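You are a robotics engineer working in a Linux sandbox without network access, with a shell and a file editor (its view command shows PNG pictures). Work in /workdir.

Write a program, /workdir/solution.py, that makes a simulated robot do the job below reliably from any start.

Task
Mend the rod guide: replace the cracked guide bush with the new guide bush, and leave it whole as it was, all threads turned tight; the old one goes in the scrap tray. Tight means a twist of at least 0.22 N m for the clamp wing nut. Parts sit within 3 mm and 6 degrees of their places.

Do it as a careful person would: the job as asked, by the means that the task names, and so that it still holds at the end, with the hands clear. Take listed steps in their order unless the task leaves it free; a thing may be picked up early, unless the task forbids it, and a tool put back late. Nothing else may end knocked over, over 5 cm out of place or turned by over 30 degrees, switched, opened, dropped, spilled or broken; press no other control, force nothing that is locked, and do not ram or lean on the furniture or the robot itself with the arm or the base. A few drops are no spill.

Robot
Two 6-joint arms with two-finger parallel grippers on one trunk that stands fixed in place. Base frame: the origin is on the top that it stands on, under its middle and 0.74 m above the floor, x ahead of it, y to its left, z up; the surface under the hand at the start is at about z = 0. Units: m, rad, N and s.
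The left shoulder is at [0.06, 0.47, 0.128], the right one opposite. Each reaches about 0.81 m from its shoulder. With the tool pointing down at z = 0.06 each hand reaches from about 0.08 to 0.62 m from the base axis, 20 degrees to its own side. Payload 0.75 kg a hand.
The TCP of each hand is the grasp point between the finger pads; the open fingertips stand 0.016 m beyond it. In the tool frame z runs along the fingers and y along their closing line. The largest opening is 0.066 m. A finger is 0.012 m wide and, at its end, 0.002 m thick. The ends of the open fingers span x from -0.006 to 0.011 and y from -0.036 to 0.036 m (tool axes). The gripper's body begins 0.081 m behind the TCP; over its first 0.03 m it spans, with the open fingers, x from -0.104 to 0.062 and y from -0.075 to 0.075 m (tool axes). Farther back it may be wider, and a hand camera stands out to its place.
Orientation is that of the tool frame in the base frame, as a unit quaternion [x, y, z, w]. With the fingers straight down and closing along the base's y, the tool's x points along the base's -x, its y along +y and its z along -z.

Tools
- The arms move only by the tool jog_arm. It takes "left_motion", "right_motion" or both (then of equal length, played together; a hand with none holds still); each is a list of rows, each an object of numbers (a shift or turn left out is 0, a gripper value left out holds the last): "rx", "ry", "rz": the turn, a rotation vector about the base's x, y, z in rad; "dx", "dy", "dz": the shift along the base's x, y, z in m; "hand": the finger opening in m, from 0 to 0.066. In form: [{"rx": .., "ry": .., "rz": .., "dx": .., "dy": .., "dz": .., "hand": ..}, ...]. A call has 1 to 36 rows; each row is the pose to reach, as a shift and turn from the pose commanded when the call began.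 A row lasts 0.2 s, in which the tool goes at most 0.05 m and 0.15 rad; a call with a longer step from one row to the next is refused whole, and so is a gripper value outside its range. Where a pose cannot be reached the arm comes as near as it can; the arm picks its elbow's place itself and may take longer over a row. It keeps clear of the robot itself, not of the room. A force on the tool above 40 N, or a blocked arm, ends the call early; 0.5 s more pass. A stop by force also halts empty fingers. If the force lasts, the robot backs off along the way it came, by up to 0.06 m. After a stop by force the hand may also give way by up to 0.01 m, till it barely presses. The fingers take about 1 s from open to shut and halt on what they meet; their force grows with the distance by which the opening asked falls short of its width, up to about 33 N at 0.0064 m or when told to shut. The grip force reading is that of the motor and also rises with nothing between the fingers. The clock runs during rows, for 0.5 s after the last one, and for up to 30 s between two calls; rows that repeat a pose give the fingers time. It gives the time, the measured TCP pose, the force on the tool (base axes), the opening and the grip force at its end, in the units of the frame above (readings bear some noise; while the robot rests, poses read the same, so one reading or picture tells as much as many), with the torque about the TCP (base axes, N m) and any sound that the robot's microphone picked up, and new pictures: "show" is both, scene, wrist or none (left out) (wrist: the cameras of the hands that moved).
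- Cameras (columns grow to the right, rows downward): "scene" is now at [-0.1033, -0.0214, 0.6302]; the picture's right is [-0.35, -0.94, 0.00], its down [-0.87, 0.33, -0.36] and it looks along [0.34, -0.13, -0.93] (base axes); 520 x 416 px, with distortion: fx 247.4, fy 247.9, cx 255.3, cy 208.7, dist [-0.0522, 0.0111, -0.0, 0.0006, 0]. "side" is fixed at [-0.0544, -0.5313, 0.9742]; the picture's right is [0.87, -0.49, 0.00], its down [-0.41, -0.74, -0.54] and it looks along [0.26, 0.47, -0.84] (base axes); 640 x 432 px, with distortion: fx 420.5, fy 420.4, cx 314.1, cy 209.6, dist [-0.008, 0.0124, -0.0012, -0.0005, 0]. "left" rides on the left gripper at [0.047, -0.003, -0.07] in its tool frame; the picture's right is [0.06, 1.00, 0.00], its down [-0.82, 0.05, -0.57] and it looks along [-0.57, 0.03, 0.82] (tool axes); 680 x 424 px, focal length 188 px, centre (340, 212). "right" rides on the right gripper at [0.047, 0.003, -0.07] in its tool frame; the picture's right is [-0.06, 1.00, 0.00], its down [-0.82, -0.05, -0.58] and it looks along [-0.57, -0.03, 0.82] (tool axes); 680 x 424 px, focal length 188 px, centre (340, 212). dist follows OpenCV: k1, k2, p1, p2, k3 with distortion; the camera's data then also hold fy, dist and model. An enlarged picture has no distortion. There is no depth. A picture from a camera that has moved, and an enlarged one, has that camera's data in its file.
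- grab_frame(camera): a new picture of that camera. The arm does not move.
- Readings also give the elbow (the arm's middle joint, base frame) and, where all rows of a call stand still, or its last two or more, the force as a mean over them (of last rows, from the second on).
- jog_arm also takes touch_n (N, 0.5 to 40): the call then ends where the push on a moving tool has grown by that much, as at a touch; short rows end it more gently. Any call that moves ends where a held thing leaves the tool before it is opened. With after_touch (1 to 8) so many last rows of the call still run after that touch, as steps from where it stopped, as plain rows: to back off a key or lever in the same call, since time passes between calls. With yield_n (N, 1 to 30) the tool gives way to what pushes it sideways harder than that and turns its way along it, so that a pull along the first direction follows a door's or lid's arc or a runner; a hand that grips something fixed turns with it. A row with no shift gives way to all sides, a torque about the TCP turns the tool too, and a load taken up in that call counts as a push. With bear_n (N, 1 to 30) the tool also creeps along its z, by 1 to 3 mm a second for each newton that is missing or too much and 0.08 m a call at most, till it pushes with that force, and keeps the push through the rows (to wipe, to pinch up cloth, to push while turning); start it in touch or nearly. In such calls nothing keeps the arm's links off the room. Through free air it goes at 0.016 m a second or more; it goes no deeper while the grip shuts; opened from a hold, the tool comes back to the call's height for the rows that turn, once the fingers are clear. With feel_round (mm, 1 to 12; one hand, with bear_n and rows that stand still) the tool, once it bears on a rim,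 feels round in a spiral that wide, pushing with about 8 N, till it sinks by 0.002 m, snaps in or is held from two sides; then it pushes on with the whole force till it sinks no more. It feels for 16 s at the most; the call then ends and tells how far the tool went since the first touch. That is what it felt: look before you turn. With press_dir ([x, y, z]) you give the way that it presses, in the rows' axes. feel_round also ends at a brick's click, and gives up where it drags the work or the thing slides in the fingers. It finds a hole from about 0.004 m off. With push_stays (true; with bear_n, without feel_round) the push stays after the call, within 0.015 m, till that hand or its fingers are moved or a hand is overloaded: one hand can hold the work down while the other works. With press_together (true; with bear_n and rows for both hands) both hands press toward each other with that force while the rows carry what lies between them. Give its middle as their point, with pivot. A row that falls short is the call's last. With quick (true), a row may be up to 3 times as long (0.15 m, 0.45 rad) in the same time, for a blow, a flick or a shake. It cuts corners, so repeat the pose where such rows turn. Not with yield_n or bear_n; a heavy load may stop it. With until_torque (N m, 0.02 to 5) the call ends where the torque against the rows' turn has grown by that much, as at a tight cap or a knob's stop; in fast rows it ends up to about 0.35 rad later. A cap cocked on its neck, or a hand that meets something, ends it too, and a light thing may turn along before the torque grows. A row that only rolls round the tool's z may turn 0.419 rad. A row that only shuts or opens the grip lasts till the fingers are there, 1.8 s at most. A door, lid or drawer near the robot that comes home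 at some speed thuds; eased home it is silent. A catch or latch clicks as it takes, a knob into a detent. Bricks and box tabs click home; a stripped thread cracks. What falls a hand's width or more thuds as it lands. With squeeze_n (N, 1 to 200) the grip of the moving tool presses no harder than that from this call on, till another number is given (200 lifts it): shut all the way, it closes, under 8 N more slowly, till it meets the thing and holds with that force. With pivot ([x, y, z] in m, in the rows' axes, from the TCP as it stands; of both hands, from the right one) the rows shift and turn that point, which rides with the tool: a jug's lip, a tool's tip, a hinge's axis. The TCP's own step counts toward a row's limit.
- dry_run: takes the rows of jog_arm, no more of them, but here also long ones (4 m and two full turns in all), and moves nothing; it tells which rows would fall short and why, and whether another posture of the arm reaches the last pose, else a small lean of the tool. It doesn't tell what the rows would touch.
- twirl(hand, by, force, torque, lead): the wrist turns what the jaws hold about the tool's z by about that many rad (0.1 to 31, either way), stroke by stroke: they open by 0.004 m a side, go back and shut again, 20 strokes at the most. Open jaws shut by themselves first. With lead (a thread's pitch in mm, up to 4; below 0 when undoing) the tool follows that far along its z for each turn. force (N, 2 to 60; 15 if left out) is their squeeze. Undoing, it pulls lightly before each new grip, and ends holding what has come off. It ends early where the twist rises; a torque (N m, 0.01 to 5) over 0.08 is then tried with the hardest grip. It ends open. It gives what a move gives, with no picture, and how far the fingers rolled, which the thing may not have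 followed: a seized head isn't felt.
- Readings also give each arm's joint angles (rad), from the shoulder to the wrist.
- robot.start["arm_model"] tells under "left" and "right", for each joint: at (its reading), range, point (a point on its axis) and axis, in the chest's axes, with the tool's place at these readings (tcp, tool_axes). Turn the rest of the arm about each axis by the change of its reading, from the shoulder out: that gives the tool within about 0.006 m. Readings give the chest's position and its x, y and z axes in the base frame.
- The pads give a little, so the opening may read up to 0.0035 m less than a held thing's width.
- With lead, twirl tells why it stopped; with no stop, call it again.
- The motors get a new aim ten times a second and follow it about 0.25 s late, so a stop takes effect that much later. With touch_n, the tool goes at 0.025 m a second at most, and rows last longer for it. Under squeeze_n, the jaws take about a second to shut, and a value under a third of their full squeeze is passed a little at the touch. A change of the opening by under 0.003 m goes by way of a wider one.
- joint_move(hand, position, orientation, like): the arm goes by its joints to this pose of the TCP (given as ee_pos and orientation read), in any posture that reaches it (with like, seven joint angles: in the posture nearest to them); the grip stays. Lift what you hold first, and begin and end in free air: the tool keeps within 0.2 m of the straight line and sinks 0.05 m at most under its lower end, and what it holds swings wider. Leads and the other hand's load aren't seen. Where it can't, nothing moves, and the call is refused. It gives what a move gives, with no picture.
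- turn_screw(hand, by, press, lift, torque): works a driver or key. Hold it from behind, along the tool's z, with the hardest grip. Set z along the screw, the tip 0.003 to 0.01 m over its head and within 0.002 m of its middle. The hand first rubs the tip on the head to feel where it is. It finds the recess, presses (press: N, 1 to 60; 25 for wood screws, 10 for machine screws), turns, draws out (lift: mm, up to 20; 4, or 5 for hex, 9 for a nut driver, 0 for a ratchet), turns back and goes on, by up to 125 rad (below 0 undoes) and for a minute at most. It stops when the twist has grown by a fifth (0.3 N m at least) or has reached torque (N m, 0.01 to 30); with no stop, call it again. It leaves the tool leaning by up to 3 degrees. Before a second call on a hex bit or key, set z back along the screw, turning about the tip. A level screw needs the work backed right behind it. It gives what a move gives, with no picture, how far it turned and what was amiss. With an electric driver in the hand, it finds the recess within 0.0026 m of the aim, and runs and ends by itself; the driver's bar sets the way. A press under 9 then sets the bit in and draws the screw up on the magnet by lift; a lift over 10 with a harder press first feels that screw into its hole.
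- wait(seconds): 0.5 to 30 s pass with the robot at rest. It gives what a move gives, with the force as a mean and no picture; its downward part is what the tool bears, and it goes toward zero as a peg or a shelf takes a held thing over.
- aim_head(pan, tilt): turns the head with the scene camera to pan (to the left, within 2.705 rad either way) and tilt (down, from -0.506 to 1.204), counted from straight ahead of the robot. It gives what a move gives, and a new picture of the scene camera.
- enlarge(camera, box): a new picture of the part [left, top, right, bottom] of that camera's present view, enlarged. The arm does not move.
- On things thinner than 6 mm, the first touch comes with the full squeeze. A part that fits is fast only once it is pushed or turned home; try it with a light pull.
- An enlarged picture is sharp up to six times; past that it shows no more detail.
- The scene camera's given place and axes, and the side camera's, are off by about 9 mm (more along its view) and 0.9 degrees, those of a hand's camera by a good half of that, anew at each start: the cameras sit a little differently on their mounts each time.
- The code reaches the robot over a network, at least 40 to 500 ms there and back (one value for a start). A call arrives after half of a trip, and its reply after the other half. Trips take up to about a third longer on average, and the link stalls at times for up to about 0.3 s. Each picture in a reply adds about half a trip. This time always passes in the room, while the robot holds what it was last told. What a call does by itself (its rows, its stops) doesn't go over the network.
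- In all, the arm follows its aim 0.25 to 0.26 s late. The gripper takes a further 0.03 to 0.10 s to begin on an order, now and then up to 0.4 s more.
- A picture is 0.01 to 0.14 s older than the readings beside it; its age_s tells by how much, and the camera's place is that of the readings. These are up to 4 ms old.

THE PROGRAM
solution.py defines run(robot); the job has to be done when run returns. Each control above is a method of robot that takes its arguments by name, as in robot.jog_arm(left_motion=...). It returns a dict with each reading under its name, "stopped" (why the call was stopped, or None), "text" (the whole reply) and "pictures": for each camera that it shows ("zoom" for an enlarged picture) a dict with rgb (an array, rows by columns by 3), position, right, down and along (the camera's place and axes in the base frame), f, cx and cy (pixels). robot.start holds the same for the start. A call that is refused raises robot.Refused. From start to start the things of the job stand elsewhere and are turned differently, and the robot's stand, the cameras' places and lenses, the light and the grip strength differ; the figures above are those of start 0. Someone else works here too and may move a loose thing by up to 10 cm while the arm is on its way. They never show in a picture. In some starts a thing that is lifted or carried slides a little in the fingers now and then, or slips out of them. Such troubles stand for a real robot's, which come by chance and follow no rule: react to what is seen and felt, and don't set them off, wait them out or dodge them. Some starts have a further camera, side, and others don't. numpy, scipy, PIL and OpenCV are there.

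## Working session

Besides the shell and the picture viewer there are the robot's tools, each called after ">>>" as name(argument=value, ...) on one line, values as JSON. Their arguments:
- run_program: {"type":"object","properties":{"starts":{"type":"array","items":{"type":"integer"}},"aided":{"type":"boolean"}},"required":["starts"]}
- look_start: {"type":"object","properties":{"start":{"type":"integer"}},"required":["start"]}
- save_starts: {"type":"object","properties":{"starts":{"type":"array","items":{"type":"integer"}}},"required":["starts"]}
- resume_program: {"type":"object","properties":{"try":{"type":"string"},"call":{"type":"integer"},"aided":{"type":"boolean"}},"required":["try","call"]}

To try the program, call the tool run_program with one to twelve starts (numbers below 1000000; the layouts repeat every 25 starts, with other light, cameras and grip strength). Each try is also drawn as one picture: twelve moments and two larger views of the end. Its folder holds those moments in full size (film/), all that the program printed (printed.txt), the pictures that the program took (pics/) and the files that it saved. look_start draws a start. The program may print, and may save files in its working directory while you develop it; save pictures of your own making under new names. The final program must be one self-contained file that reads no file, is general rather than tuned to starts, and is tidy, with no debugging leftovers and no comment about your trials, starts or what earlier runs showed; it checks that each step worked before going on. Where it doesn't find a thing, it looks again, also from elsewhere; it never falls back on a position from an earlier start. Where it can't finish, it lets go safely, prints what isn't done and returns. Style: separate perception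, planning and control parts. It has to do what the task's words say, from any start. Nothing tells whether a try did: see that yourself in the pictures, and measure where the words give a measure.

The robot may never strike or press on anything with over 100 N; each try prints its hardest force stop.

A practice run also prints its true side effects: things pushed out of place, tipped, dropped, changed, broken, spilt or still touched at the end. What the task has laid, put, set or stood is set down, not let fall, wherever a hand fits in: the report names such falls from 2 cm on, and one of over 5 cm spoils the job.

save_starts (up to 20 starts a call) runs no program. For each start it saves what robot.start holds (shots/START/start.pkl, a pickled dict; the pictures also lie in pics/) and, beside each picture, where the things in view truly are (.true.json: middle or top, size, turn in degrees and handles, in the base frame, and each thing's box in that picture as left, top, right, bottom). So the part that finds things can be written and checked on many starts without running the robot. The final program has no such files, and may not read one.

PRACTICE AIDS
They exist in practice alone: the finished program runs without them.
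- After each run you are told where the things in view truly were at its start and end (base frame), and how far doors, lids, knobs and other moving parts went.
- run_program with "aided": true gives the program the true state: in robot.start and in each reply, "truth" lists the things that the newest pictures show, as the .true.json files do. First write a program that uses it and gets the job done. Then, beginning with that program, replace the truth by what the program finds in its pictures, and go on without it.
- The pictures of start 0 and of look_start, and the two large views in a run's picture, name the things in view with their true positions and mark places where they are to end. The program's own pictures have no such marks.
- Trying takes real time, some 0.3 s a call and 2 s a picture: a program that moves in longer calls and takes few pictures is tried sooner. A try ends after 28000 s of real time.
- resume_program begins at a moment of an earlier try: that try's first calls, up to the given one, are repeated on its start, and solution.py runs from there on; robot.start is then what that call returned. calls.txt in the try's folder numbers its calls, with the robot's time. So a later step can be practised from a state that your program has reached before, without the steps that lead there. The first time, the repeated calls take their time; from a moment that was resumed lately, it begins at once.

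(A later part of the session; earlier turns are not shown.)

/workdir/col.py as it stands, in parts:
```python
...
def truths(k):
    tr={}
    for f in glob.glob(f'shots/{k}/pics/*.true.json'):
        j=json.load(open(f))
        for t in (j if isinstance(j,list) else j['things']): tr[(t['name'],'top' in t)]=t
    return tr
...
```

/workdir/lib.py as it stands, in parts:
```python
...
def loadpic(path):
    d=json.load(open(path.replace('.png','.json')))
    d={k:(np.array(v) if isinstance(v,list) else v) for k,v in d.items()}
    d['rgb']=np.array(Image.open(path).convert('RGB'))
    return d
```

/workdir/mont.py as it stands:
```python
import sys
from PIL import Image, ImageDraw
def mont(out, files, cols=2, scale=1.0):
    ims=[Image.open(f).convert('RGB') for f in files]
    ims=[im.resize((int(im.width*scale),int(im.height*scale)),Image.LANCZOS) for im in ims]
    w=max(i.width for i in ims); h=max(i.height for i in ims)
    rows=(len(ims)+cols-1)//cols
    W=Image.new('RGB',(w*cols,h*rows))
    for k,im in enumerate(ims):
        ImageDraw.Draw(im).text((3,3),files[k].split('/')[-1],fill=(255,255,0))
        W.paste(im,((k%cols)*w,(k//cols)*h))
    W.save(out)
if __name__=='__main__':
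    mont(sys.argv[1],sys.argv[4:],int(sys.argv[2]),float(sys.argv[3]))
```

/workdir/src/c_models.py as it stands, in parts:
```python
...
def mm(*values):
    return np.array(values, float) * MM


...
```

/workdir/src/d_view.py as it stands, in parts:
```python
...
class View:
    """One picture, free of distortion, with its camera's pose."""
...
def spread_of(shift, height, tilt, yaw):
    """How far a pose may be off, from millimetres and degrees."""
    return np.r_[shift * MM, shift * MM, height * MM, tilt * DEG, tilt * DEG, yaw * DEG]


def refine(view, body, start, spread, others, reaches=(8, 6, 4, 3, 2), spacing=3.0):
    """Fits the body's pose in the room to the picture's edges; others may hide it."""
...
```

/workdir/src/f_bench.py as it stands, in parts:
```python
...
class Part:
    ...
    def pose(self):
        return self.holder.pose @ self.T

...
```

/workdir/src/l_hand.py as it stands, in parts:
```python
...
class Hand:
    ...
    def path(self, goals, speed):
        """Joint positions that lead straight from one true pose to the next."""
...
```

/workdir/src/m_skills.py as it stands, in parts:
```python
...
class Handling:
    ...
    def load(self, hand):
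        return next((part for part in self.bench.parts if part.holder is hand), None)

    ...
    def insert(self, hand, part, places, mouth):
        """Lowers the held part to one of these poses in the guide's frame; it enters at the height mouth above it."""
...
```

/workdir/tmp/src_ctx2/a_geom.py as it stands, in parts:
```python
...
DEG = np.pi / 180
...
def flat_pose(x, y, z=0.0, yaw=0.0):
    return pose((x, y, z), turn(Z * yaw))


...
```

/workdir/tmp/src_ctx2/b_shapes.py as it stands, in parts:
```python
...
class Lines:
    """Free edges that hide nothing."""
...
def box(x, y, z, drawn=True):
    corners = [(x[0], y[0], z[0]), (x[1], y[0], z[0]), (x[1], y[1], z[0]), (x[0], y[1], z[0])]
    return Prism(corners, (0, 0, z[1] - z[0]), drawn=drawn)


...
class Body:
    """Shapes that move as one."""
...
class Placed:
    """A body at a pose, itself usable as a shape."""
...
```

```bash
cd /workdir; grep -v '  arm ' runs/015_start0/log.txt | cut -c1-210 | head -230
```

```text
0 ===== 0 find the things 0.0
1 go left [-0.33 -0.46 -1.17 0.16 0.41 0.08]
6 go right [0.56 -1.1 -0.56 -0.16 0.34 0]
12 search rod guide 0.91 747 [196.95 -33.33 9.2 -0.83 -0.46 -55.03]
14 search scrap tray 0.51 341 [111.5 -297.39 2.76 -0.82 0.12 51.83]
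16 search scrap tray 0.54 302 [111.67 -301.45 2.5 -0.39 1.1 52.42]
18 search scrap tray 0.71 543 [112.14 -294.31 1.51 -2.23 0.22 52.74]
20 search new bush 0.5 29 [202.31 -28.04 16.44 -1.32 0.91 111.87]
21 search new bush 0.41 37 [199.84 -39.19 17.89 0.61 -3.02 24.45]
22 search new bush 0.53 33 [261.24 -107.83 16.36 -4.58 3.06 112.5]
23 search new bush 0.88 137 [216.79 155.91 28.17 0.66 0.12 9.39]
24 go right [0.83 -1.95 -1.82 -0.18 0.05 -0.03]
24 sight 0.74 297 [21.68 -3.81 -4.35 -1.93 -2.53 0]
25 go right [-1.16 0.32 -0.67 -0.18 -0.05 -0.11]
25 sight 0.8 353 [-1.15 0.91 -0.47 0.01 0.09 0.07]
25 truth [('new guide', -142, 121, 27, 64, 0), ('shift rod', 17, 0, 42, 0, 0), ('bush clam', -40, 1, 51, 0, 0), ('clamp win', -39, -42, 71, 0, 0), ('clamp win', -40, 43, 71, 0, 0), ('cracked g', -40, 1, 42, 0, 
25 ===== 1 take the first wing nut off 36.0
26 go right [-0.22 2.57 2.31 0.17 -0.09 0.18]
26 sight 0.84 314 [1.07 -2.08 1.8 -0.29 -0.04 -0.02]
27 measure wing nut 0.83 388 [0.21 0.13 -0.4 0.39 -0.58 0.17]
27 nut at [0.21 0.13 58.6 0.39 -0.58 0.17]
28 go right [1.55 0.82 2.34 0.39 -0.01 0.1]
28 sight 0.87 341 [-0.46 -0.06 -0.08 -0.29 0.02 -0.05]
29 go right [0.45 1.48 2.51 0.63 -0.2 0.23]
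30 go right [-0.35 0.95 1.36 0.28 0.05 0.05]
31 trim [0.26 0.75 1.36 0.23 -0.11 0.17]
32 turn 3.12 ([1.5, 2.7, 0.4], [-0.17, 0.2, -0.17], 0.0166, 33.2)
33 sight 0.88 343 [-0.4 -0.26 0.18 -0.23 0.04 -0.03]
34 measure wing nut 0.77 357 [-0.11 0.06 0.21 -0 0.55 0]
34 nut at [0.11 -0.07 59.42 -0.86 0 178.85]
35 trim [-0.05 1.1 1.06 0.52 -0.03 0.6]
36 turn 3.14 ([-1.6, -2.8, -0.5], [-0.11, 0.09, -0.16], 0.0169, 33.6)
38 turn 3.14 ([-0.6, -1.8, 0.7], [-0.18, 0.18, -0.19], 0.0167, 33.1)
40 turn 3.14 ([-0.9, -2.6, 1.9], [-0.21, 0.09, -0.19], 0.0168, 33.2)
41 sight 0.89 339 [0.27 0.12 0.07 -0.07 0.01 0.01]
42 measure wing nut 0.78 363 [0.08 -0.03 -0.1 0.07 -0.37 0.46]
42 nut at [0.08 -0.03 61.19 0.07 -0.37 -1.2]
43 turn 3.16 ([-1.0, -3.5, 0.7], [-0.08, 0.05, -0.15], 0.0169, 33.2)
45 turn 3.12 ([-1.3, -4.9, 1.3], [-0.1, 0.23, -0.17], 0.0165, 32.9)
47 turn 3.15 ([-0.7, -3.0, 1.1], [-0.11, -0.02, -0.12], 0.017, 33.2)
48 sight 0.89 339 [-0.03 -0.06 -0.04 -0.11 0.05 -0.01]
49 measure wing nut 0.75 360 [-0.05 0.17 0.16 0.22 0.56 -0.25]
49 nut at [0.05 -0.18 63.22 -0.88 0.35 178.55]
50 turn 3.14 ([-0.4, -6.8, 1.9], [-0.04, 0.15, -0.19], 0.0166, 33.7)
52 turn 3.14 ([-0.3, -0.9, 4.6], [-0.23, 0.17, -0.18], 0.0166, 32.9)
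54 turn 3.14 ([-1.2, -1.2, 3.3], [-0.21, 0.07, -0.19], 0.0169, 32.5)
55 sight 0.88 333 [0.09 0.13 0.32 -0.01 -0.07 0.01]
56 measure wing nut 0.73 351 [-0 -0.19 -0 -0.18 -0.2 -0.21]
56 nut at [-0.01 -0.19 65.1 -0.18 -0.2 -1.65]
57 go right [-1.28 -1.59 -0.27 -0.25 0.16 0.09]
58 trim [-0.78 -0.11 1.12 0.07 0.03 0.1]
59 turn 3.15 ([-0.9, -5.9, 0.3], [-0.01, -0.08, -0.14], 0.0166, 32.8)
61 turn 3.14 ([-0.2, -5.6, 1.7], [-0.21, 0.03, -0.17], 0.0167, 33.0)
63 turn 3.14 ([-0.6, -4.3, -0.2], [-0.06, 0.05, -0.14], 0.0165, 33.0)
65 turn 3.14 ([-1.1, -2.0, 0.6], [-0.08, 0.06, -0.15], 0.0169, 32.7)
66 go right [0.2 0.09 -0.83 -0.3 -0.01 0.25]
67 go right [0.53 1.01 0.62 0.04 -0.1 -0.15]
67 feed -0.6 -0.0 ([1.3, 2.4, -0.5], [0.06, 0.05, 0.0], 0.0169, 33.1)
68 go right [0.6 1.1 1.36 0.28 -0.22 0.02]
69 go right [0.98 0.67 0.5 -0.03 -0.23 0.04]
69 feed -0.5 -0.0 ([0.7, 0.9, -1.4], [0.01, 0.03, 0.06], 0.0169, 32.7)
70 measure wing nut 0.88 362 [-1.24 0.27 -1.72 0.59 1.21 -5.96]
70 held wing nut [-1.38 0.19 -21.46 0.4 1.24 -6.12] 16.9
71 go right [-0.99 -0.08 -2.87 -0.38 0.29 0.06]
71 sight 0.71 143 [-2.64 0.7 0.75 0.26 0.26 0.13]
72 measure wing nut 0.86 363 [0.09 -0 0.22 0.01 0 0.03]
72 held wing nut [-1.29 0.17 -21.24 0.42 1.24 -6.09] 16.9
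73 go right [-1.4 -1.73 -0.67 -0.28 0.08 -0.32]
74 go right [0.42 -0.69 0.11 -0.01 -0.03 -0.33]
75 go right [0.52 0.73 4.76 0.31 -0.05 -0.39]
75 feed -1.0 -5.8 ([0.5, -1.2, 4.0], [-0.13, -0.06, 0.01], 0.0169, 32.8)
77 go right [-0.22 0.41 3.13 0.28 0.02 -0.26]
77 sight 0.72 189 [0.16 0.26 -0.37 0.04 0.16 0.16]
78 measure wing nut 0.86 408 [1.39 1.21 0.18 1.04 0.73 -0.64]
78 truth [('new guide', -142, 121, 27, 64, 0), ('shift rod', 17, 0, 42, 0, 0), ('bush clam', -40, 1, 51, 0, 0), ('clamp win', 9, -121, 12, -66, 0), ('clamp win', -40, 43, 71, 0, 0), ('cracked g', -40, 1, 42, 0,
78 ===== 2 take the second wing nut off 172.5
79 go right [-0.1 -0.72 2.76 0.26 -0.27 0.05]
79 sight 0.87 269 [-0.01 -0.81 -0.34 0.13 0.07 -0.12]
80 measure wing nut 0.85 383 [-0.28 0.27 -0.38 0.43 0.69 0.28]
80 nut at [-0.28 0.27 58.62 0.43 0.69 0.28]
81 go right [-0.02 1.07 1.93 0.28 -0.07 0.05]
81 sight 0.85 254 [-0.16 0.12 -0.35 0.2 0.02 -0.15]
82 go right [-0.08 -1.04 -0.63 -0.29 -0.08 -0.13]
83 trim [-0.08 -1.04 -0.53 -0.29 -0.08 -0.12]
84 trim [-0 -0.81 0.21 -0.29 -0.08 -0.12]
85 turn 0.67 ([0.3, 2.5, 0.5], [-0.03, -0.03, -0.18], 0.0165, 33.1)
86 sight 0.88 301 [0.61 -0.47 0.35 0.15 -0.04 0]
87 measure wing nut 0.83 382 [-0.04 0.32 0.32 0.07 -0.1 -0.18]
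87 nut at [-0.23 0.22 59.08 0.1 -0.07 38.59]
88 trim [0.11 0.94 -0.09 0.01 -0.04 0.14]
89 turn 3.14 ([-0.3, 3.0, 2.9], [-0.06, -0.01, -0.18], 0.0167, 32.9)
91 turn 3.14 ([3.9, 11.0, 4.7], [-0.2, 0.13, -0.17], 0.0168, 32.5)
93 turn 3.14 ([-0.8, -2.0, 1.7], [0.12, -0.04, -0.16], 0.0169, 33.1)
94 sight 0.86 291 [-0.08 0.4 0.17 0.15 0.02 0.02]
95 measure wing nut 0.8 370 [0.27 -0.43 0.35 -0.02 -0.4 0.5]
95 nut at [-0.48 0.17 61.3 -0.51 -0.15 -141.47]
96 trim [-0.26 0.38 -0 -0.08 0.01 -0.3]
97 turn 3.15 ([1.1, 5.3, 2.8], [-0.06, 0.07, -0.18], 0.0171, 33.1)
99 turn 3.13 ([-1.6, -3.6, 0.2], [0.02, 0.02, -0.16], 0.0168, 32.6)
101 turn 3.15 ([-0.1, 4.9, 1.9], [0.01, 0.0, -0.14], 0.0165, 33.0)
102 sight 0.86 290 [0.3 -0.2 0.18 0.08 -0.04 -0.04]
103 measure wing nut 0.83 402 [-0.04 0.13 -0.32 -1.01 0 -0.44]
103 nut at [-0.11 0.08 62.85 -0.98 -0.34 37.99]
104 trim [-0.52 1 -0.31 0.05 0.05 0.17]
105 turn 3.15 ([0.7, 3.4, 1.3], [0.04, -0.01, -0.19], 0.0167, 33.0)
107 turn 3.13 ([-0.4, -1.6, -0.2], [0.21, -0.05, -0.15], 0.0166, 33.5)
109 turn 3.15 ([-1.3, -1.8, -0.3], [0.18, 0.1, -0.22], 0.0172, 32.8)
110 sight 0.86 287 [-0.29 0.11 -0.08 0.16 0.01 -0.02]
111 measure wing nut 0.8 386 [0.24 -0.02 0.14 0.28 -0.29 0.88]
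111 nut at [-0.2 -0.14 64.86 -0.24 -0.47 -140.74]
112 go right [0.29 0.95 0.37 0.14 0.04 -0.09]
113 turn 3.13 ([-3.5, -11.7, -0.6], [0.1, 0.08, -0.19], 0.0168, 33.0)
115 turn 3.14 ([-2.4, -5.1, 0.5], [0.16, 0.02, -0.18], 0.0168, 33.5)
117 turn 3.14 ([1.4, -0.1, 0.2], [-0.08, 0.01, -0.14], 0.0172, 33.5)
119 turn 3.15 ([1.6, 6.7, 3.1], [-0.13, 0.05, -0.19], 0.0169, 33.4)
120 go right [0.37 0.25 -1.29 -0.1 -0.04 0.1]
121 go right [0.62 0.88 -0.82 0.17 -0.16 0.02]
121 feed 0.8 -0.0 ([1.9, 9.2, 1.4], [-0.09, -0.04, 0.04], 0.0169, 32.7)
122 go right [0.4 0.28 -1.51 -0.02 -0.09 0.01]
123 go right [0.26 -0.2 -2.01 0.04 -0.1 -0.05]
123 feed 2.0 -0.0 ([1.7, 4.2, -0.4], [-0.11, 0.02, -0.04], 0.0169, 33.0)
124 measure wing nut 0.8 293 [0.68 -0.67 -1.45 -0.23 -0.52 0.39]
124 held wing nut [-0.26 0.1 -20.66 -0.7 0.13 -179.86] 16.9
125 go right [-0.54 0.01 -3 -0.42 0.09 0.09]
125 sight 0.6 106 [-1.1 0.33 0.11 0.18 -0.02 0.27]
126 measure wing nut 0.89 334 [-0.02 -0.01 0.19 -0.12 -0.51 -0.07]
126 held wing nut [-0.24 0.1 -20.47 -1.5 0.32 -179.93] 16.9
127 go right [-0.8 -1.26 -0.33 -0.07 0.01 -0.14]
128 go right [-0.18 -0.52 -0.98 -0.21 0 0.02]
129 go right [0.24 1.79 4.36 0.47 -0.05 0.04]
129 feed -0.9 -5.3 ([-2.1, -2.0, 6.9], [-0.19, 0.12, 0.0], 0.0169, 33.1)
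131 go right [0.31 1.16 1.56 0.39 -0.1 -0.18]
131 sight 0.78 180 [-1.12 1.41 0.02 0.69 -0.23 0.23]
132 measure wing nut 0.84 357 [-0.55 0.12 -0.06 0.39 -0.41 -0.15]
132 truth [('new guide', -142, 121, 27, 64, 0), ('shift rod', 17, 0, 42, 0, 0), ('bush clam', -40, 1, 51, 0, 0), ('clamp win', 9, -121, 12, -66, 0), ('clamp win', 67, -121, 12, 115, 0), ('cracked g', -40, 1, 42
132 ===== 3 take the clamp off 312.3
133 go right [-0.05 -1.14 0.66 0.04 -0.08 -0.27]
133 sight 0.86 350 [0.67 1.28 0.04 0.55 -0.03 -0.06]
134 measure clamp 0.92 267 [-0.46 0.87 -0.82 1.07 0.43 0]
135 go right [-0.83 0.14 0.15 -0.03 -0.02 0.08]
135 sight 0.74 248 [-0.12 -0.41 -0.19 -0.21 0.01 -0.03]
136 measure clamp 0.86 259 [0.33 -0.38 0.23 -0.22 -0.07 0.08]
137 seize clamp ([1.4, 4.4, 0.2], [-0.1, -0.02, -0.03], 0.0231, 33.1)
138 go right [-0.1 0.05 -2.67 -0.07 0.09 0.02]
139 go right [0.05 0.03 -2.13 -0.38 0.14 -0.3]
140 go right [-0.11 0.18 -1.65 -0.47 0.22 0.06]
141 go right [0.07 0.02 -4.01 -0.44 0.12 -0.13]
142 go right [0.45 0.13 -1.31 -0.2 0.18 -0.25]
143 go right [0.32 -0.13 -2.05 -0.22 -0.01 -0.06]
144 go right [0.02 -0.13 -0.8 0.04 0.02 -0.12]
145 go right [0.47 1.45 0.97 0.01 0.02 -0.11]
146 go right [0.42 1.43 -0.93 0.14 -0.03 -0.11]
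146 feed 0.9 -0.0 ([1.7, 9.3, 1.1], [-0.02, 0.04, -0.01], 0.0231, 32.6)
147 measure clamp 0.79 227 [-1.32 1.28 -0.67 0.36 2.53 -0.01]
147 held clamp [-23.06 -0.47 -21.83 -1.92 1.59 90.05] 23.1
148 go right [-0.7 0.37 -2.45 -0.33 0.07 0.01]
148 sight 0.61 49 [-0.27 -1.01 1.68 -0.37 0.53 -0.38]
149 measure clamp 0.84 254 [-0.29 -1.25 1.5 -1.1 0.87 -0.23]
149 held clamp [-21.81 -0.71 -20.31 -3.46 1.41 89.83] 23.1
150 go right [1.24 0.77 0.37 0.26 -0.02 -0.25]
151 go right [0.24 -0.61 -0.73 -0.18 -0.01 -0.1]
152 go right [0.12 0.35 3.2 0.09 0.03 -0.12]
153 go right [0.21 1.61 7.37 0.79 -0.06 0.03]
154 go right [0.26 2.59 12.74 1.09 -0.06 -0.02]
154 feed -1.3 -14.0 ([-1.3, -9.6, 33.1], [-0.73, 0.33, -0.06], 0.0234, 32.9)
156 go right [-6.12 0.15 2.39 0.45 0.02 1.05]
156 sight 0.72 92 [-0.53 -0.23 0.94 -0.16 0.24 0.11]
157 measure clamp 0.83 205 [-8.28 0.7 -1.59 -0.09 0.39 1.38]
157 truth [('new guide', -142, 121, 27, 64, 0), ('shift rod', 17, 0, 42, 0, 0), ('bush clam', 5, -176, 9, 86, 0), ('clamp win', 9, -121, 12, -66, 0), ('clamp win', 67, -121, 12, 115, 0), ('cracked g', -40, 0, 4
157 ===== 4 draw the rod back 357.7
158 go right [-0.11 -0.87 1.02 0.04 0 -0.36]
158 sight 0.86 312 [-1.49 -0.9 -0.24 0.07 0.12 0.05]
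159 measure rod 0.85 192 [-0.42 0.2 0.34 0 0.5 -0.15]
160 go right [0.96 -1.01 -0.43 -0.21 0.05 0]
160 sight 0.78 248 [-0.21 -0.01 -0.22 -0.07 0.15 -0.01]
161 measure rod 0.84 165 [0.22 0.03 0.1 0 -0.06 -0.04]
162 trim [0.38 -0.2 -0.39 -0.02 0.15 -0.04]
163 seize rod ([-1.4, -0.5, 0.1], [-0.1, -0.04, -0.04], 0.0208, 32.6)
164 go right [-0.52 1.12 -0.15 0.17 -0 -0.16]
164 sight 0.74 119 [1.1 0.08 0.98 -0.36 -0.06 -0.29]
164 rod [18.59 0.21 41.9 0.12 0.11 -0.05] ([2.3, 5.2, -0.2], [-0.06, 0.1, -0.09], 0.0208, 33.3)
165 go right [-0.57 1.93 -0.93 0.22 -0.11 0.26]
165 sight 0.75 145 [0.5 -0.62 -0.1 -0.35 -0.17 -0.01]
165 rod [36.6 0.47 41.38 0.24 0.15 0.28] ([-0.2, 0.5, 0.8], [0.06, 0.0, 0.0], 0.0208, 33.0)
166 go right [-1.61 1.27 -0.98 0.04 0.03 0.04]
166 sight 0.76 142 [0.46 -0.28 -0.06 -0.24 -0.11 -0.03]
166 rod [54.56 -0.55 41.18 0.01 0.07 0.06] ([-0.6, 2.5, 0.1], [0.0, -0.1, -0.08], 0.0208, 32.8)
167 go right [-1.06 0.57 -0.91 -0.19 0.01 0.01]
167 sight 0.77 151 [1.38 -0.25 0.07 -0.3 -0.2 0.12]
167 rod [73.19 -0.59 40.93 -0.1 -0.13 -0.03] ([-1.5, -0.8, -0.1], [0.05, -0.01, -0.06], 0.0208, 33.1)
169 go right [1.54 0.59 -0.25 0.13 -0.15 -0.13]
169 sight 0.83 215 [-0.39 -0.07 -0.53 -0.1 -0.06 0.02]
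170 measure rod 0.96 277 [-0.31 -0.67 1.27 0 5.1 0.31]
170 rod at [72.84 -0.49 42.42 -0.01 5.09 0.25]
170 truth [('new guide', -142, 121, 27, 64, 0), ('shift rod', 91, 0, 40, 0, 3), ('bush clam', 5, -176, 9, 86, 0), ('clamp win', 9, -121, 12, -66, 0), ('clamp win', 67, -121, 12, 115, 0), ('cracked g', -39, 0, 4
170 ===== 5 put the cracked bush in the tray 382.1
171 go right [-0.08 0.37 2.47 0.45 -0.15 0.13]
171 sight 0.79 299 [0.91 0.16 -0.06 0.2 -0.12 0.02]
172 measure cracked bush 0.66 326 [-0.11 -0.16 0.3 -0 0.37 -0.37]
173 go right [-0.81 -0.6 1.53 -0.08 0.09 -0.16]
173 sight 0.74 247 [-0.14 -0.07 0.07 0.13 -0.01 0.01]
174 measure cracked bush 0.64 283 [0.42 -0.45 0.18 -0 -2.28 0.11]
175 go right [0.94 0.61 1.46 0.07 -0.02 -0.04]
176 trim [-0.19 -0.85 1.72 -0.34 0.26 -0.2]
177 seize cracked bush ([1.4, 5.4, 0.6], [-0.13, 0.07, 0.0], 0.0346, 32.8)
178 go right [1.04 0.77 0.52 -0.13 0.05 -0.12]
179 go right [0.45 -1.05 -5.1 -0.29 0.06 -0.12]
179 feed 16.1 11.0 ([2.0, 11.3, 0.1], [-0.05, 0.1, 0.09], 0.0346, 33.3)
179 TROUBLE the cracked bush does not come off
```

```bash
cd /workdir; cat logview.py; python3 - <<'E'
import pickle,numpy as np
np.set_printoptions(linewidth=200,suppress=True,precision=4)
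L=pickle.load(open('runs/015_start0/log.pkl','rb'))
for i in list(range(137,147))+list(range(149,157))+list(range(175,180)):
    n,k,r=L[i]
    if n!='jog_arm': continue
    rows=k['right_motion']
    print(i,len(rows),np.array([rows[-2][a] for a in('dx','dy','dz')])*1e3,np.array([rows[-1][a] for a in('dx','dy','dz')])*1e3,np.array(r['right_ee_pos'])*1e3,r['right_joint angles'],r['right_contact_force'],r['time_s'])
E
```

```text
import pickle,sys
L=pickle.load(open(sys.argv[1]+'/log.pkl','rb'))
skip=('left_','chest','head','right_elbow','truth','right_orientation','right_torque','right_gripper')
a,b=(int(x) for x in sys.argv[2:4]) if len(sys.argv)>3 else (1,len(L))
for i,(n,k,r) in list(enumerate(L))[a:b]:
    m=k.get('right_motion') or k.get('left_motion')
    print(i,n,{x:y for x,y in k.items() if 'motion' not in x},(len(m),{x:round(y,4) for x,y in m[-1].items()}) if m else '')
    print('    ',' | '.join(l for l in r['text'].split('\n') if not l.startswith(skip))[:700].replace('right_',''))
137 2 [0. 0. 0.] [0. 0. 0.] [165.3 -22.4  61.1] [1.349, 0.456, 0.0, 1.492, -0.024, 1.218, 0.745] [1.4, 4.4, 0.2] 321.3
138 6 [ 0.9072  3.9397 13.2157] [0.2888 1.2143 5.6187] [165.3 -22.4  63.9] [1.349, 0.454, 0.0, 1.485, -0.023, 1.229, 0.744] [0.5, 4.1, -2.1] 323.1
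139 7 [ 1.0214  2.3804 13.1093] [ 0.1045 -0.1786  5.4937] [165.6 -22.3  70. ] [1.349, 0.45, 0.0, 1.47, -0.023, 1.253, 0.749] [1.2, 6.1, -1.5] 325.2
140 6 [ 0.8714  2.312  13.1169] [-0.0243 -0.1508  5.4911] [165.6 -22.4  76. ] [1.349, 0.445, 0.0, 1.457, -0.021, 1.272, 0.742] [0.4, 8.8, -0.2] 327.0
141 6 [-0.8067  2.6032 13.127 ] [ 0.3473 -0.2388  5.4916] [165.6 -22.4  79.1] [1.349, 0.44, 0.0, 1.454, -0.023, 1.279, 0.745] [1.6, 7.6, 0.8] 328.9
142 7 [ 0.5184  2.1842 13.1288] [-0.0135 -0.1537  5.4923] [165.8 -22.3  87.2] [1.347, 0.429, 0.0, 1.443, -0.021, 1.297, 0.745] [1.4, 5.5, -2.5] 330.9
143 6 [-1.2346  2.4976 13.145 ] [-0.0402 -0.1484  5.492 ] [165.9 -22.6  92.1] [1.349, 0.424, 0.0, 1.435, -0.024, 1.311, 0.745] [0.5, 4.2, -1.4] 332.7
144 6 [ 0.1332  2.0619 13.1381] [-0.0268 -0.1519  5.4927] [165.5 -22.7  98.9] [1.349, 0.414, 0.0, 1.428, -0.023, 1.323, 0.745] [1.1, 7.5, 0.3] 334.5
145 6 [ 0.4476  1.888  13.1535] [-0.0169 -0.1544  5.4933] [166.  -21.2 106.2] [1.349, 0.414, 0.0, 1.403, -0.023, 1.349, 0.745] [0.5, 2.9, -1.6] 336.4
146 4 [-0.4327 -1.8975  2.2496] [ 0.      0.     -0.0001] [165.9 -21.2 104.4] [1.349, 0.414, 0.0, 1.41, -0.023, 1.34, 0.745] [1.7, 9.3, 1.1] 337.8
150 6 [-1.2279 -1.1391 -5.3521] [-0.0571  1.0064 -6.4432] [  78.  -169.7   27.3] [1.543, 0.051, 0.0, 2.239, -0.065, 0.85, -0.513] [0.1, 0.8, -0.9] 346.1
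151 6 [ -1.6468  -4.2005 -10.798 ] [-0.1655  0.1059 -5.4999] [  77.1 -170.9   20.9] [1.546, 0.068, 0.0, 2.246, -0.065, 0.834, -0.513] [0.8, -3.0, -2.9] 347.9
152 6 [ -1.6535  -4.2995 -10.761 ] [-0.1692  0.1067 -5.4991] [  76.9 -169.9   19.3] [1.546, 0.072, 0.0, 2.248, -0.065, 0.824, -0.511] [-0.2, -3.8, 4.9] 349.8
153 7 [ -0.9813  -4.3821 -10.6916] [ 0.259   0.1142 -5.4779] [  77.  -168.7   17.9] [1.546, 0.072, 0.0, 2.255, -0.066, 0.805, -0.513] [-0.1, -7.9, 14.0] 351.8
154 8 [  0.075   -4.5591 -10.6669] [-0.0255  0.11   -5.4903] [  77.1 -168.1   17.5] [1.546, 0.072, 0.0, 2.255, -0.066, 0.799, -0.511] [-1.3, -9.6, 33.1] 354.0
155 2 [0. 0. 0.] [0. 0. 0.] [  84.8 -164.    18.5] [1.525, 0.072, 0.0, 2.253, -0.08, 0.782, -0.513] [3.8, -7.4, 26.4] 355.5
156 8 [ 1.9092  9.4151 54.1375] [ 2.0698  5.731  48.441 ] [  79.3 -164.1   55.7] [1.545, -0.021, 0.0, 2.211, -0.072, 0.908, -0.524] [-0.6, -0.5, 0.5] 357.7
175 5 [-2.0034  2.4048 -2.3685] [-0.6186  0.294  -0.041 ] [186.2  -8.2  67.9] [1.321, 0.543, 0.0, 1.325, -0.042, 1.346, 0.726] [-0.8, -2.7, 0.3] 395.3
176 3 [-1.186  -1.3597  0.0435] [-0.7721 -1.0721  0.037 ] [185.2  -9.7  67.9] [1.321, 0.543, 0.0, 1.323, -0.038, 1.356, 0.728] [-0.1, -2.2, -0.2] 396.5
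177 2 [0. 0. 0.] [0. 0. 0.] [185.5  -8.3  67.2] [1.321, 0.543, 0.0, 1.326, -0.038, 1.344, 0.726] [1.4, 5.4, 0.6] 397.9
178 6 [ 1.0102  3.8954 13.4991] [0.4012 1.5129 6.0203] [186.4  -7.3  72.8] [1.319, 0.541, 0.0, 1.307, -0.038, 1.367, 0.726] [0.5, 3.1, 2.3] 399.8
179 6 [-2.3847 -2.2435  7.6244] [-0.2808 -2.835   2.7091] [185.7  -9.1  73.1] [1.319, 0.538, 0.0, 1.314, -0.038, 1.367, 0.726] [2.0, 11.3, 0.1] 401.6
```

View /workdir/runs/015_start0/film.png

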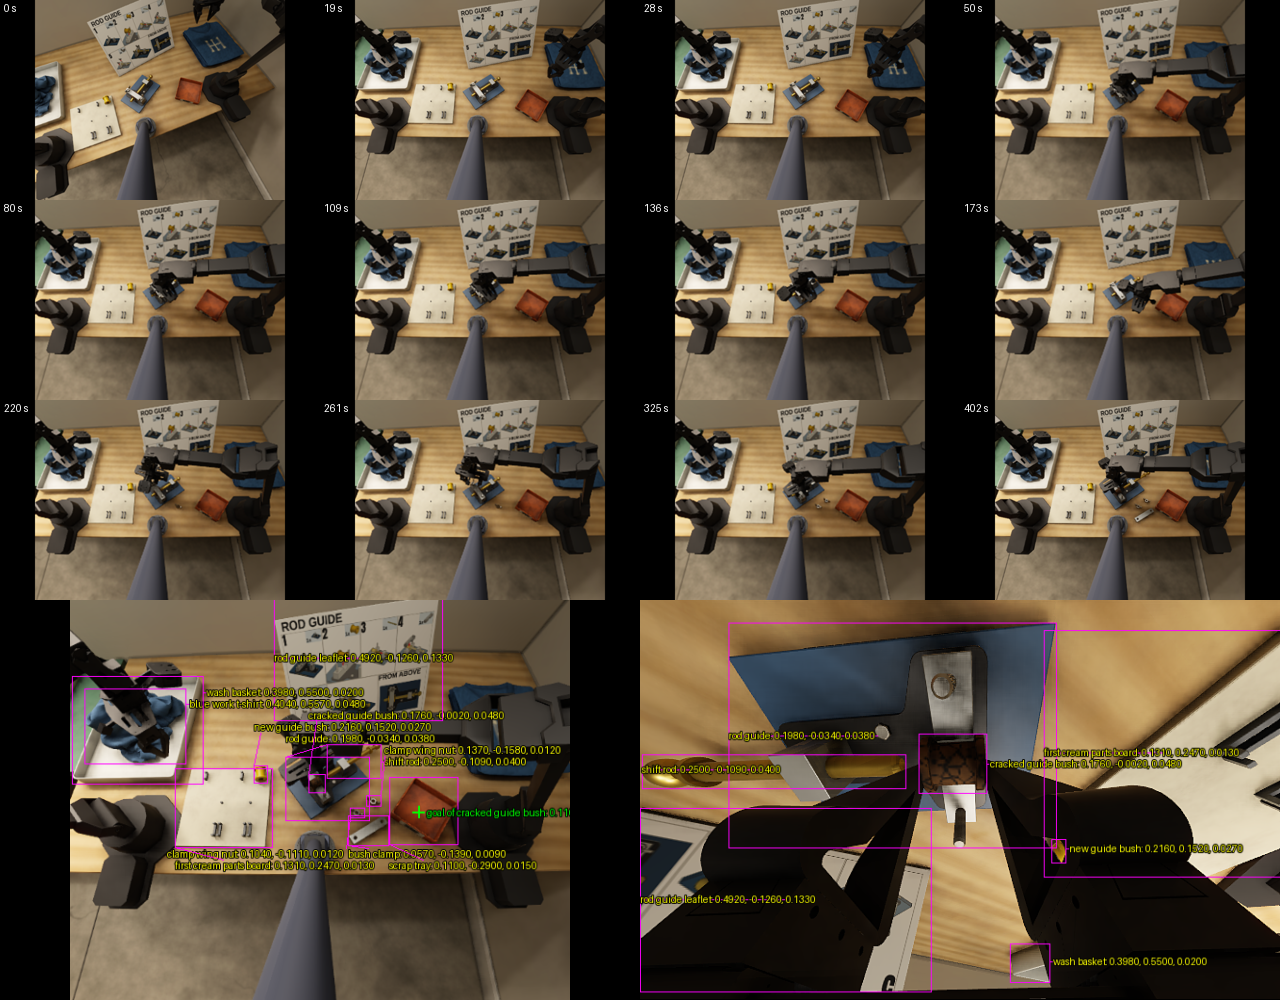

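```bash
cd /workdir; ls runs/015_start0/ | head -30; python3 mont.py tmp/m.png 2 1.2 runs/015_start0/f014_*.jpg runs/015_start0/f018_*.jpg runs/015_start0/f023_*.jpg runs/015_start0/f174_*.jpg
```

```text
calls.txt
cp_0.pkl
cp_1.pkl
cp_2.pkl
cp_3.pkl
cp_4.pkl
f012_1.jpg
f014_2.jpg
f016_3.jpg
f018_4.jpg
f020_5.jpg
f021_6.jpg
f022_7.jpg
f023_8.jpg
f024_9.jpg
f025_10.jpg
f026_11.jpg
f027_12.jpg
f028_13.jpg
f033_14.jpg
f034_15.jpg
f041_16.jpg
f042_17.jpg
f048_18.jpg
f049_19.jpg
f055_20.jpg
f056_21.jpg
f070_22.jpg
f071_23.jpg
f072_24.jpg
```

View /workdir/tmp/m.png

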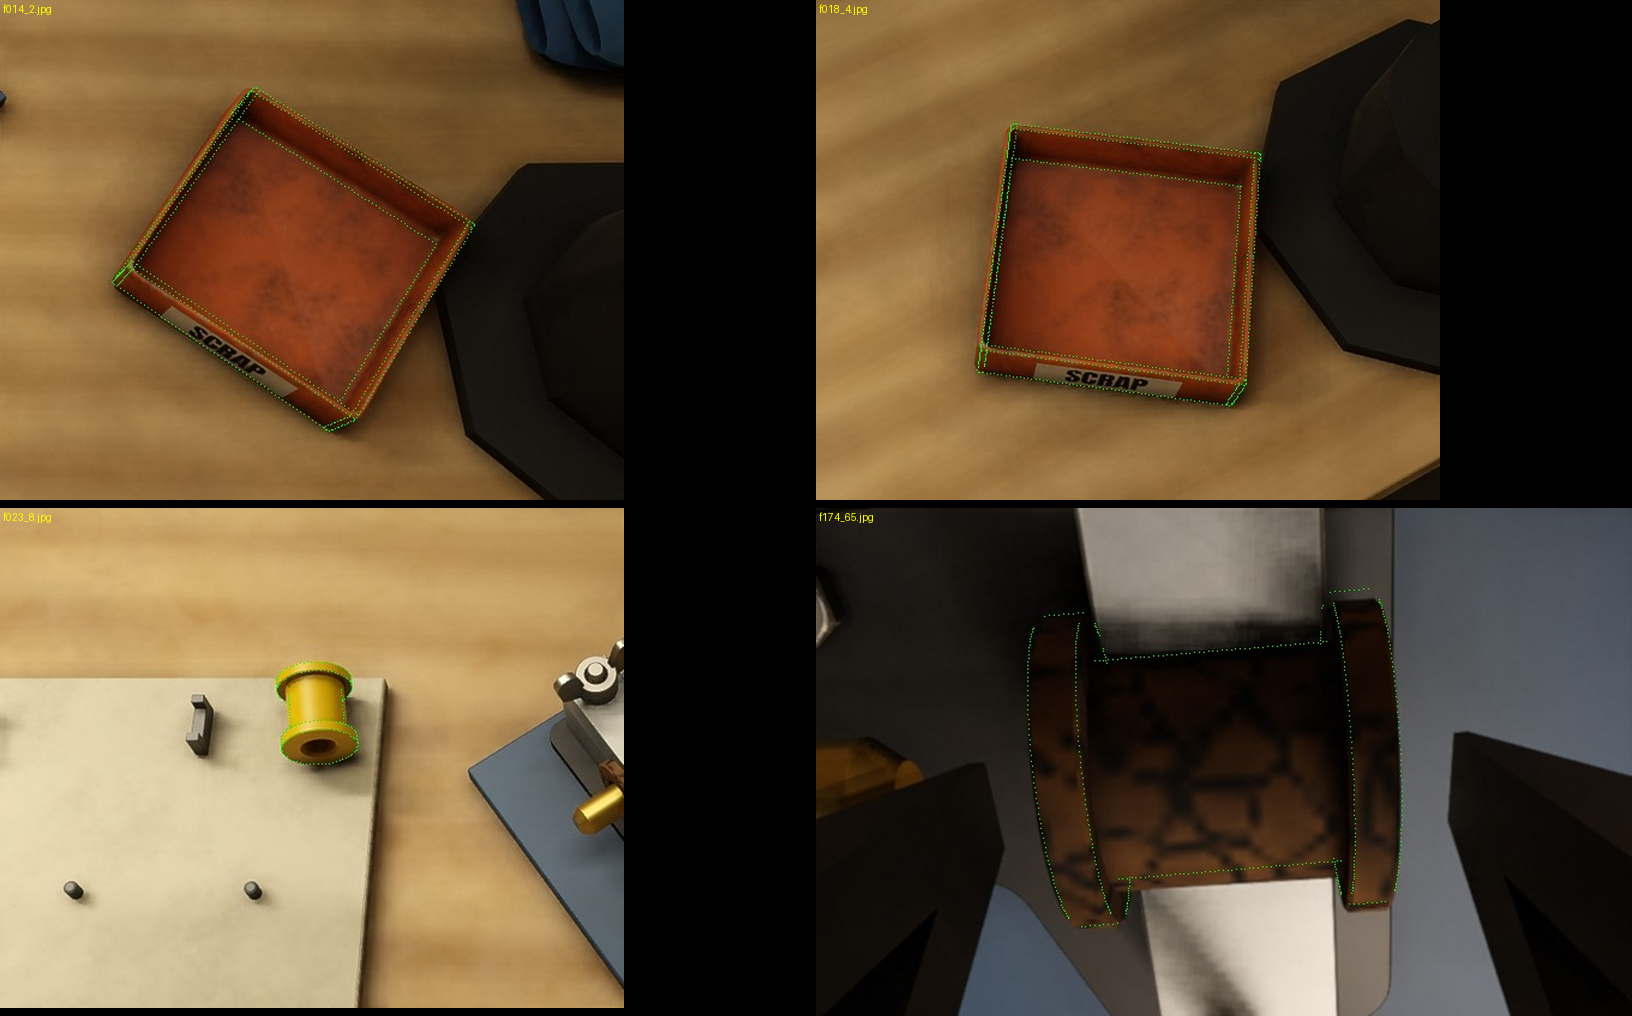

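```bash
cd /workdir; cat lib.py; cat col.py | head -30; python3 - <<'E'
import json,glob
for k in (0,1,2,3):
    for t in json.load(open(glob.glob(f'shots/{k}/pics/*scene.true.json')[0])):
        if 'tray' in t['name'] or 'board' in t['name']: print(k,{a:b for a,b in t.items() if a!='box'})
E
ls runs/015_start0/pics | head -30
```

```text
import glob, pickle, json
exec(''.join(open(f).read() for f in sorted(glob.glob('/workdir/src/[a-y]_*.py'))))
from PIL import Image
def note(*a,**k): pass
def mmdeg(d): return np.round(np.r_[np.asarray(d)[:3]*1e3,np.asarray(d)[3:]/DEG],2)
def loadpic(path):
    d=json.load(open(path.replace('.png','.json')))
    d={k:(np.array(v) if isinstance(v,list) else v) for k,v in d.items()}
    d['rgb']=np.array(Image.open(path).convert('RGB'))
    return d
from lib import *
np.set_printoptions(linewidth=200,suppress=True,precision=2)
def truths(k):
    tr={}
    for f in glob.glob(f'shots/{k}/pics/*.true.json'):
        j=json.load(open(f))
        for t in (j if isinstance(j,list) else j['things']): tr[(t['name'],'top' in t)]=t
    return tr
KS=sorted(int(p.split('/')[1]) for p in glob.glob('shots/*'))
if __name__=='__main__':
  for k in KS:
    S=pickle.load(open(f'shots/{k}/start.pkl','rb')); v=View(S['pictures']['scene']); tr=truths(k)
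    L=np.log(v.smooth+8); uv=np.dstack([L[...,0]-L[...,1],L[...,2]-L[...,1],L[...,1]])
    def at(P): return v.sample(uv,v.project(apply(inv(v.read),P))[None])[0]
    g=np.stack(np.meshgrid(np.arange(0,.33,.01),np.arange(-.36,.1,.01),[0]),-1).reshape(-1,3); w=np.median(at(g),0)
    def around(c,r): return at(np.array(c)+np.stack(np.meshgrid(np.arange(-r,r,.002),np.arange(-r,r,.002),[0]),-1).reshape(-1,3))-w
    t=around(tr['scrap tray',True]['top'],.035); b=around(tr['new guide bush',False]['centre'],.025); b=b[np.argsort(b[:,1])[:60]]
    p=around(np.array(tr['rod guide',False]['centre'])*(1,1,.3),.09); p=p[np.argsort(-p[:,1])[:1500]]
    bd=around([t for n,t in tr.items() if 'board' in n[0]][0]['centre'],.04) if any('board' in n[0] for n in tr) else b*0
    print(k,'wood',w,'tray',np.median(t,0),'bush',np.median(b,0),'plate',np.median(p,0),'board',np.median(bd,0))
000_left.json
000_left.png
000_right.json
000_right.png
000_scene.json
000_scene.png
000_side.json
000_side.png
002_left.json
002_left.png
003_left.json
003_left.png
005_left.json
005_left.png
006_zoom.json
006_zoom.png
009_right.json
009_right.png
010_right.json
010_right.png
011_right.json
011_right.png
013_zoom.json
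013_zoom.png
014_scene.json
014_scene.png
015_zoom.json
015_zoom.png
016_scene.json
016_scene.pngTraceback (most recent call last):
  File "<stdin>", line 4, in <module>
TypeError: string indices must be integers, not 'str'
```

```bash
cd /workdir; cat > tmp/tray.py <<'E'
import sys; sys.path.insert(0,'.')
from col import *
for k in (0,1,2,3,7):
    for n,t in truths(k).items():
        if 'tray' in n[0] or 'board' in n[0]: print(k,{a:b for a,b in t.items() if a not in('box','name')})
views=[View(loadpic(f'runs/015_start0/pics/{n:03d}_zoom.png')) for n in (15,17,19)]
def model(o,w,h,f,inner=True):
    sq=lambda r,z:[(mm(r*a,r*b,z),mm(r*c,r*d,z)) for (a,b),(c,d) in zip([(1,1),(1,-1),(-1,-1),(-1,1)],[(1,-1),(-1,-1),(-1,1),(1,1)])]
    wall=Body(box(mm(o-w,o),mm(-o,o),mm(0,h),drawn=False))
    return Body(Lines(sq(o,0)+sq(o,h)+inner*sq(o-w,h)+sq(o-w,f)),*[Placed(wall,flat_pose(0,0,0,k*np.pi/2)) for k in range(4)])
T0=flat_pose(.112,-.297,0,52.5*DEG)
for o in (65,66,67,68,69):
  for w in (3,4):
    for h in (28,30,32):
      r=[]
      for inner in (1,0):
        b=model(o,w,h,4,inner)
        r+=[round(max(refine(v,b,pose((dx,dy,0))@T0,spread_of(10,2,.5,5),Body(),(10,7,5,4,3,2),4.).share for dx in(0,) for dy in(-.003,.003)),2) for v in views]
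      print(o,w,h,r)
E
python3 tmp/tray.py
```

```text
0 {'top': [0.11, -0.29, 0.004], 'size': [0.12, 0.12], 'yaw': -127.0}
0 {'centre': [0.11, -0.29, 0.015], 'size': [0.13, 0.13, 0.03], 'yaw': -127.0, 'tilt': 0, 'foot_top_z': [0.0, 0.03]}
0 {'centre': [0.131, 0.247, 0.013], 'size': [0.24, 0.23, 0.026], 'yaw': -91.0, 'tilt': 0, 'foot_top_z': [0.0, 0.026]}
1 {'top': [0.232, -0.299, 0.004], 'size': [0.12, 0.12], 'yaw': -55.0}
1 {'centre': [0.232, -0.299, 0.015], 'size': [0.13, 0.13, 0.03], 'yaw': -55.0, 'tilt': 0, 'foot_top_z': [0.0, 0.03]}
1 {'centre': [0.195, 0.224, 0.013], 'size': [0.24, 0.23, 0.026], 'yaw': -96.0, 'tilt': 0, 'foot_top_z': [0.0, 0.026]}
2 {'top': [0.113, -0.266, 0.004], 'size': [0.12, 0.12], 'yaw': -99.0}
2 {'centre': [0.18, 0.249, 0.013], 'size': [0.24, 0.23, 0.026], 'yaw': -93.0, 'tilt': 0, 'foot_top_z': [0.0, 0.026]}
2 {'centre': [0.113, -0.266, 0.015], 'size': [0.13, 0.13, 0.03], 'yaw': -99.0, 'tilt': 0, 'foot_top_z': [0.0, 0.03]}
3 {'top': [0.06, -0.289, 0.004], 'size': [0.12, 0.12], 'yaw': -108.0}
3 {'centre': [0.226, 0.238, 0.013], 'size': [0.24, 0.23, 0.026], 'yaw': -81.0, 'tilt': 0, 'foot_top_z': [0.0, 0.026]}
3 {'centre': [0.06, -0.289, 0.015], 'size': [0.13, 0.13, 0.03], 'yaw': -108.0, 'tilt': 0, 'foot_top_z': [0.0, 0.03]}
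7 {'top': [0.065, -0.215, 0.004], 'size': [0.12, 0.12], 'yaw': -123.0}
7 {'centre': [0.181, 0.23, 0.013], 'size': [0.24, 0.23, 0.026], 'yaw': -77.0, 'tilt': 0, 'foot_top_z': [0.0, 0.026]}
7 {'centre': [0.065, -0.215, 0.015], 'size': [0.13, 0.13, 0.03], 'yaw': -123.0, 'tilt': 0, 'foot_top_z': [0.0, 0.03]}
65 3 28 [0.94, 0.66, 0.66, 0.93, 0.79, 0.91]
65 3 30 [0.82, 0.62, 0.59, 0.96, 0.78, 0.83]
65 3 32 [0.79, 0.77, 0.56, 0.92, 0.8, 0.78]
65 4 28 [0.83, 0.62, 0.69, 0.92, 0.75, 0.81]
65 4 30 [0.79, 0.58, 0.66, 0.94, 0.7, 0.76]
65 4 32 [0.79, 0.59, 0.65, 0.92, 0.79, 0.77]
66 3 28 [0.96, 0.71, 0.65, 0.96, 0.87, 0.9]
66 3 30 [0.83, 0.77, 0.64, 0.93, 0.81, 0.86]
66 3 32 [0.8, 0.76, 0.67, 0.92, 0.78, 0.69]
66 4 28 [0.84, 0.65, 0.69, 0.91, 0.8, 0.84]
66 4 30 [0.8, 0.61, 0.63, 0.9, 0.84, 0.77]
66 4 32 [0.81, 0.64, 0.65, 0.92, 0.78, 0.67]
67 3 28 [0.95, 0.78, 0.7, 0.93, 0.88, 0.87]
67 3 30 [0.84, 0.72, 0.78, 0.93, 0.89, 0.89]
67 3 32 [0.8, 0.76, 0.74, 0.92, 0.76, 0.73]
67 4 28 [0.82, 0.67, 0.65, 0.94, 0.77, 0.77]
67 4 30 [0.83, 0.64, 0.55, 0.93, 0.83, 0.83]
67 4 32 [0.81, 0.61, 0.62, 0.93, 0.73, 0.66]
68 3 28 [0.96, 0.74, 0.74, 0.93, 0.8, 0.84]
68 3 30 [0.84, 0.78, 0.7, 0.96, 0.8, 0.69]
68 3 32 [0.88, 0.72, 0.69, 0.92, 0.7, 0.72]
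68 4 28 [0.83, 0.59, 0.57, 0.93, 0.82, 0.78]
68 4 30 [0.82, 0.62, 0.63, 0.96, 0.73, 0.75]
68 4 32 [0.82, 0.6, 0.61, 0.92, 0.7, 0.71]
69 3 28 [0.96, 0.76, 0.74, 0.94, 0.69, 0.7]
69 3 30 [0.9, 0.69, 0.77, 0.95, 0.59, 0.6]
69 3 32 [0.8, 0.76, 0.74, 0.92, 0.59, 0.57]
69 4 28 [0.72, 0.68, 0.56, 0.93, 0.72, 0.66]
69 4 30 [0.74, 0.62, 0.58, 0.96, 0.64, 0.53]
69 4 32 [0.74, 0.61, 0.55, 0.91, 0.59, 0.55]
```

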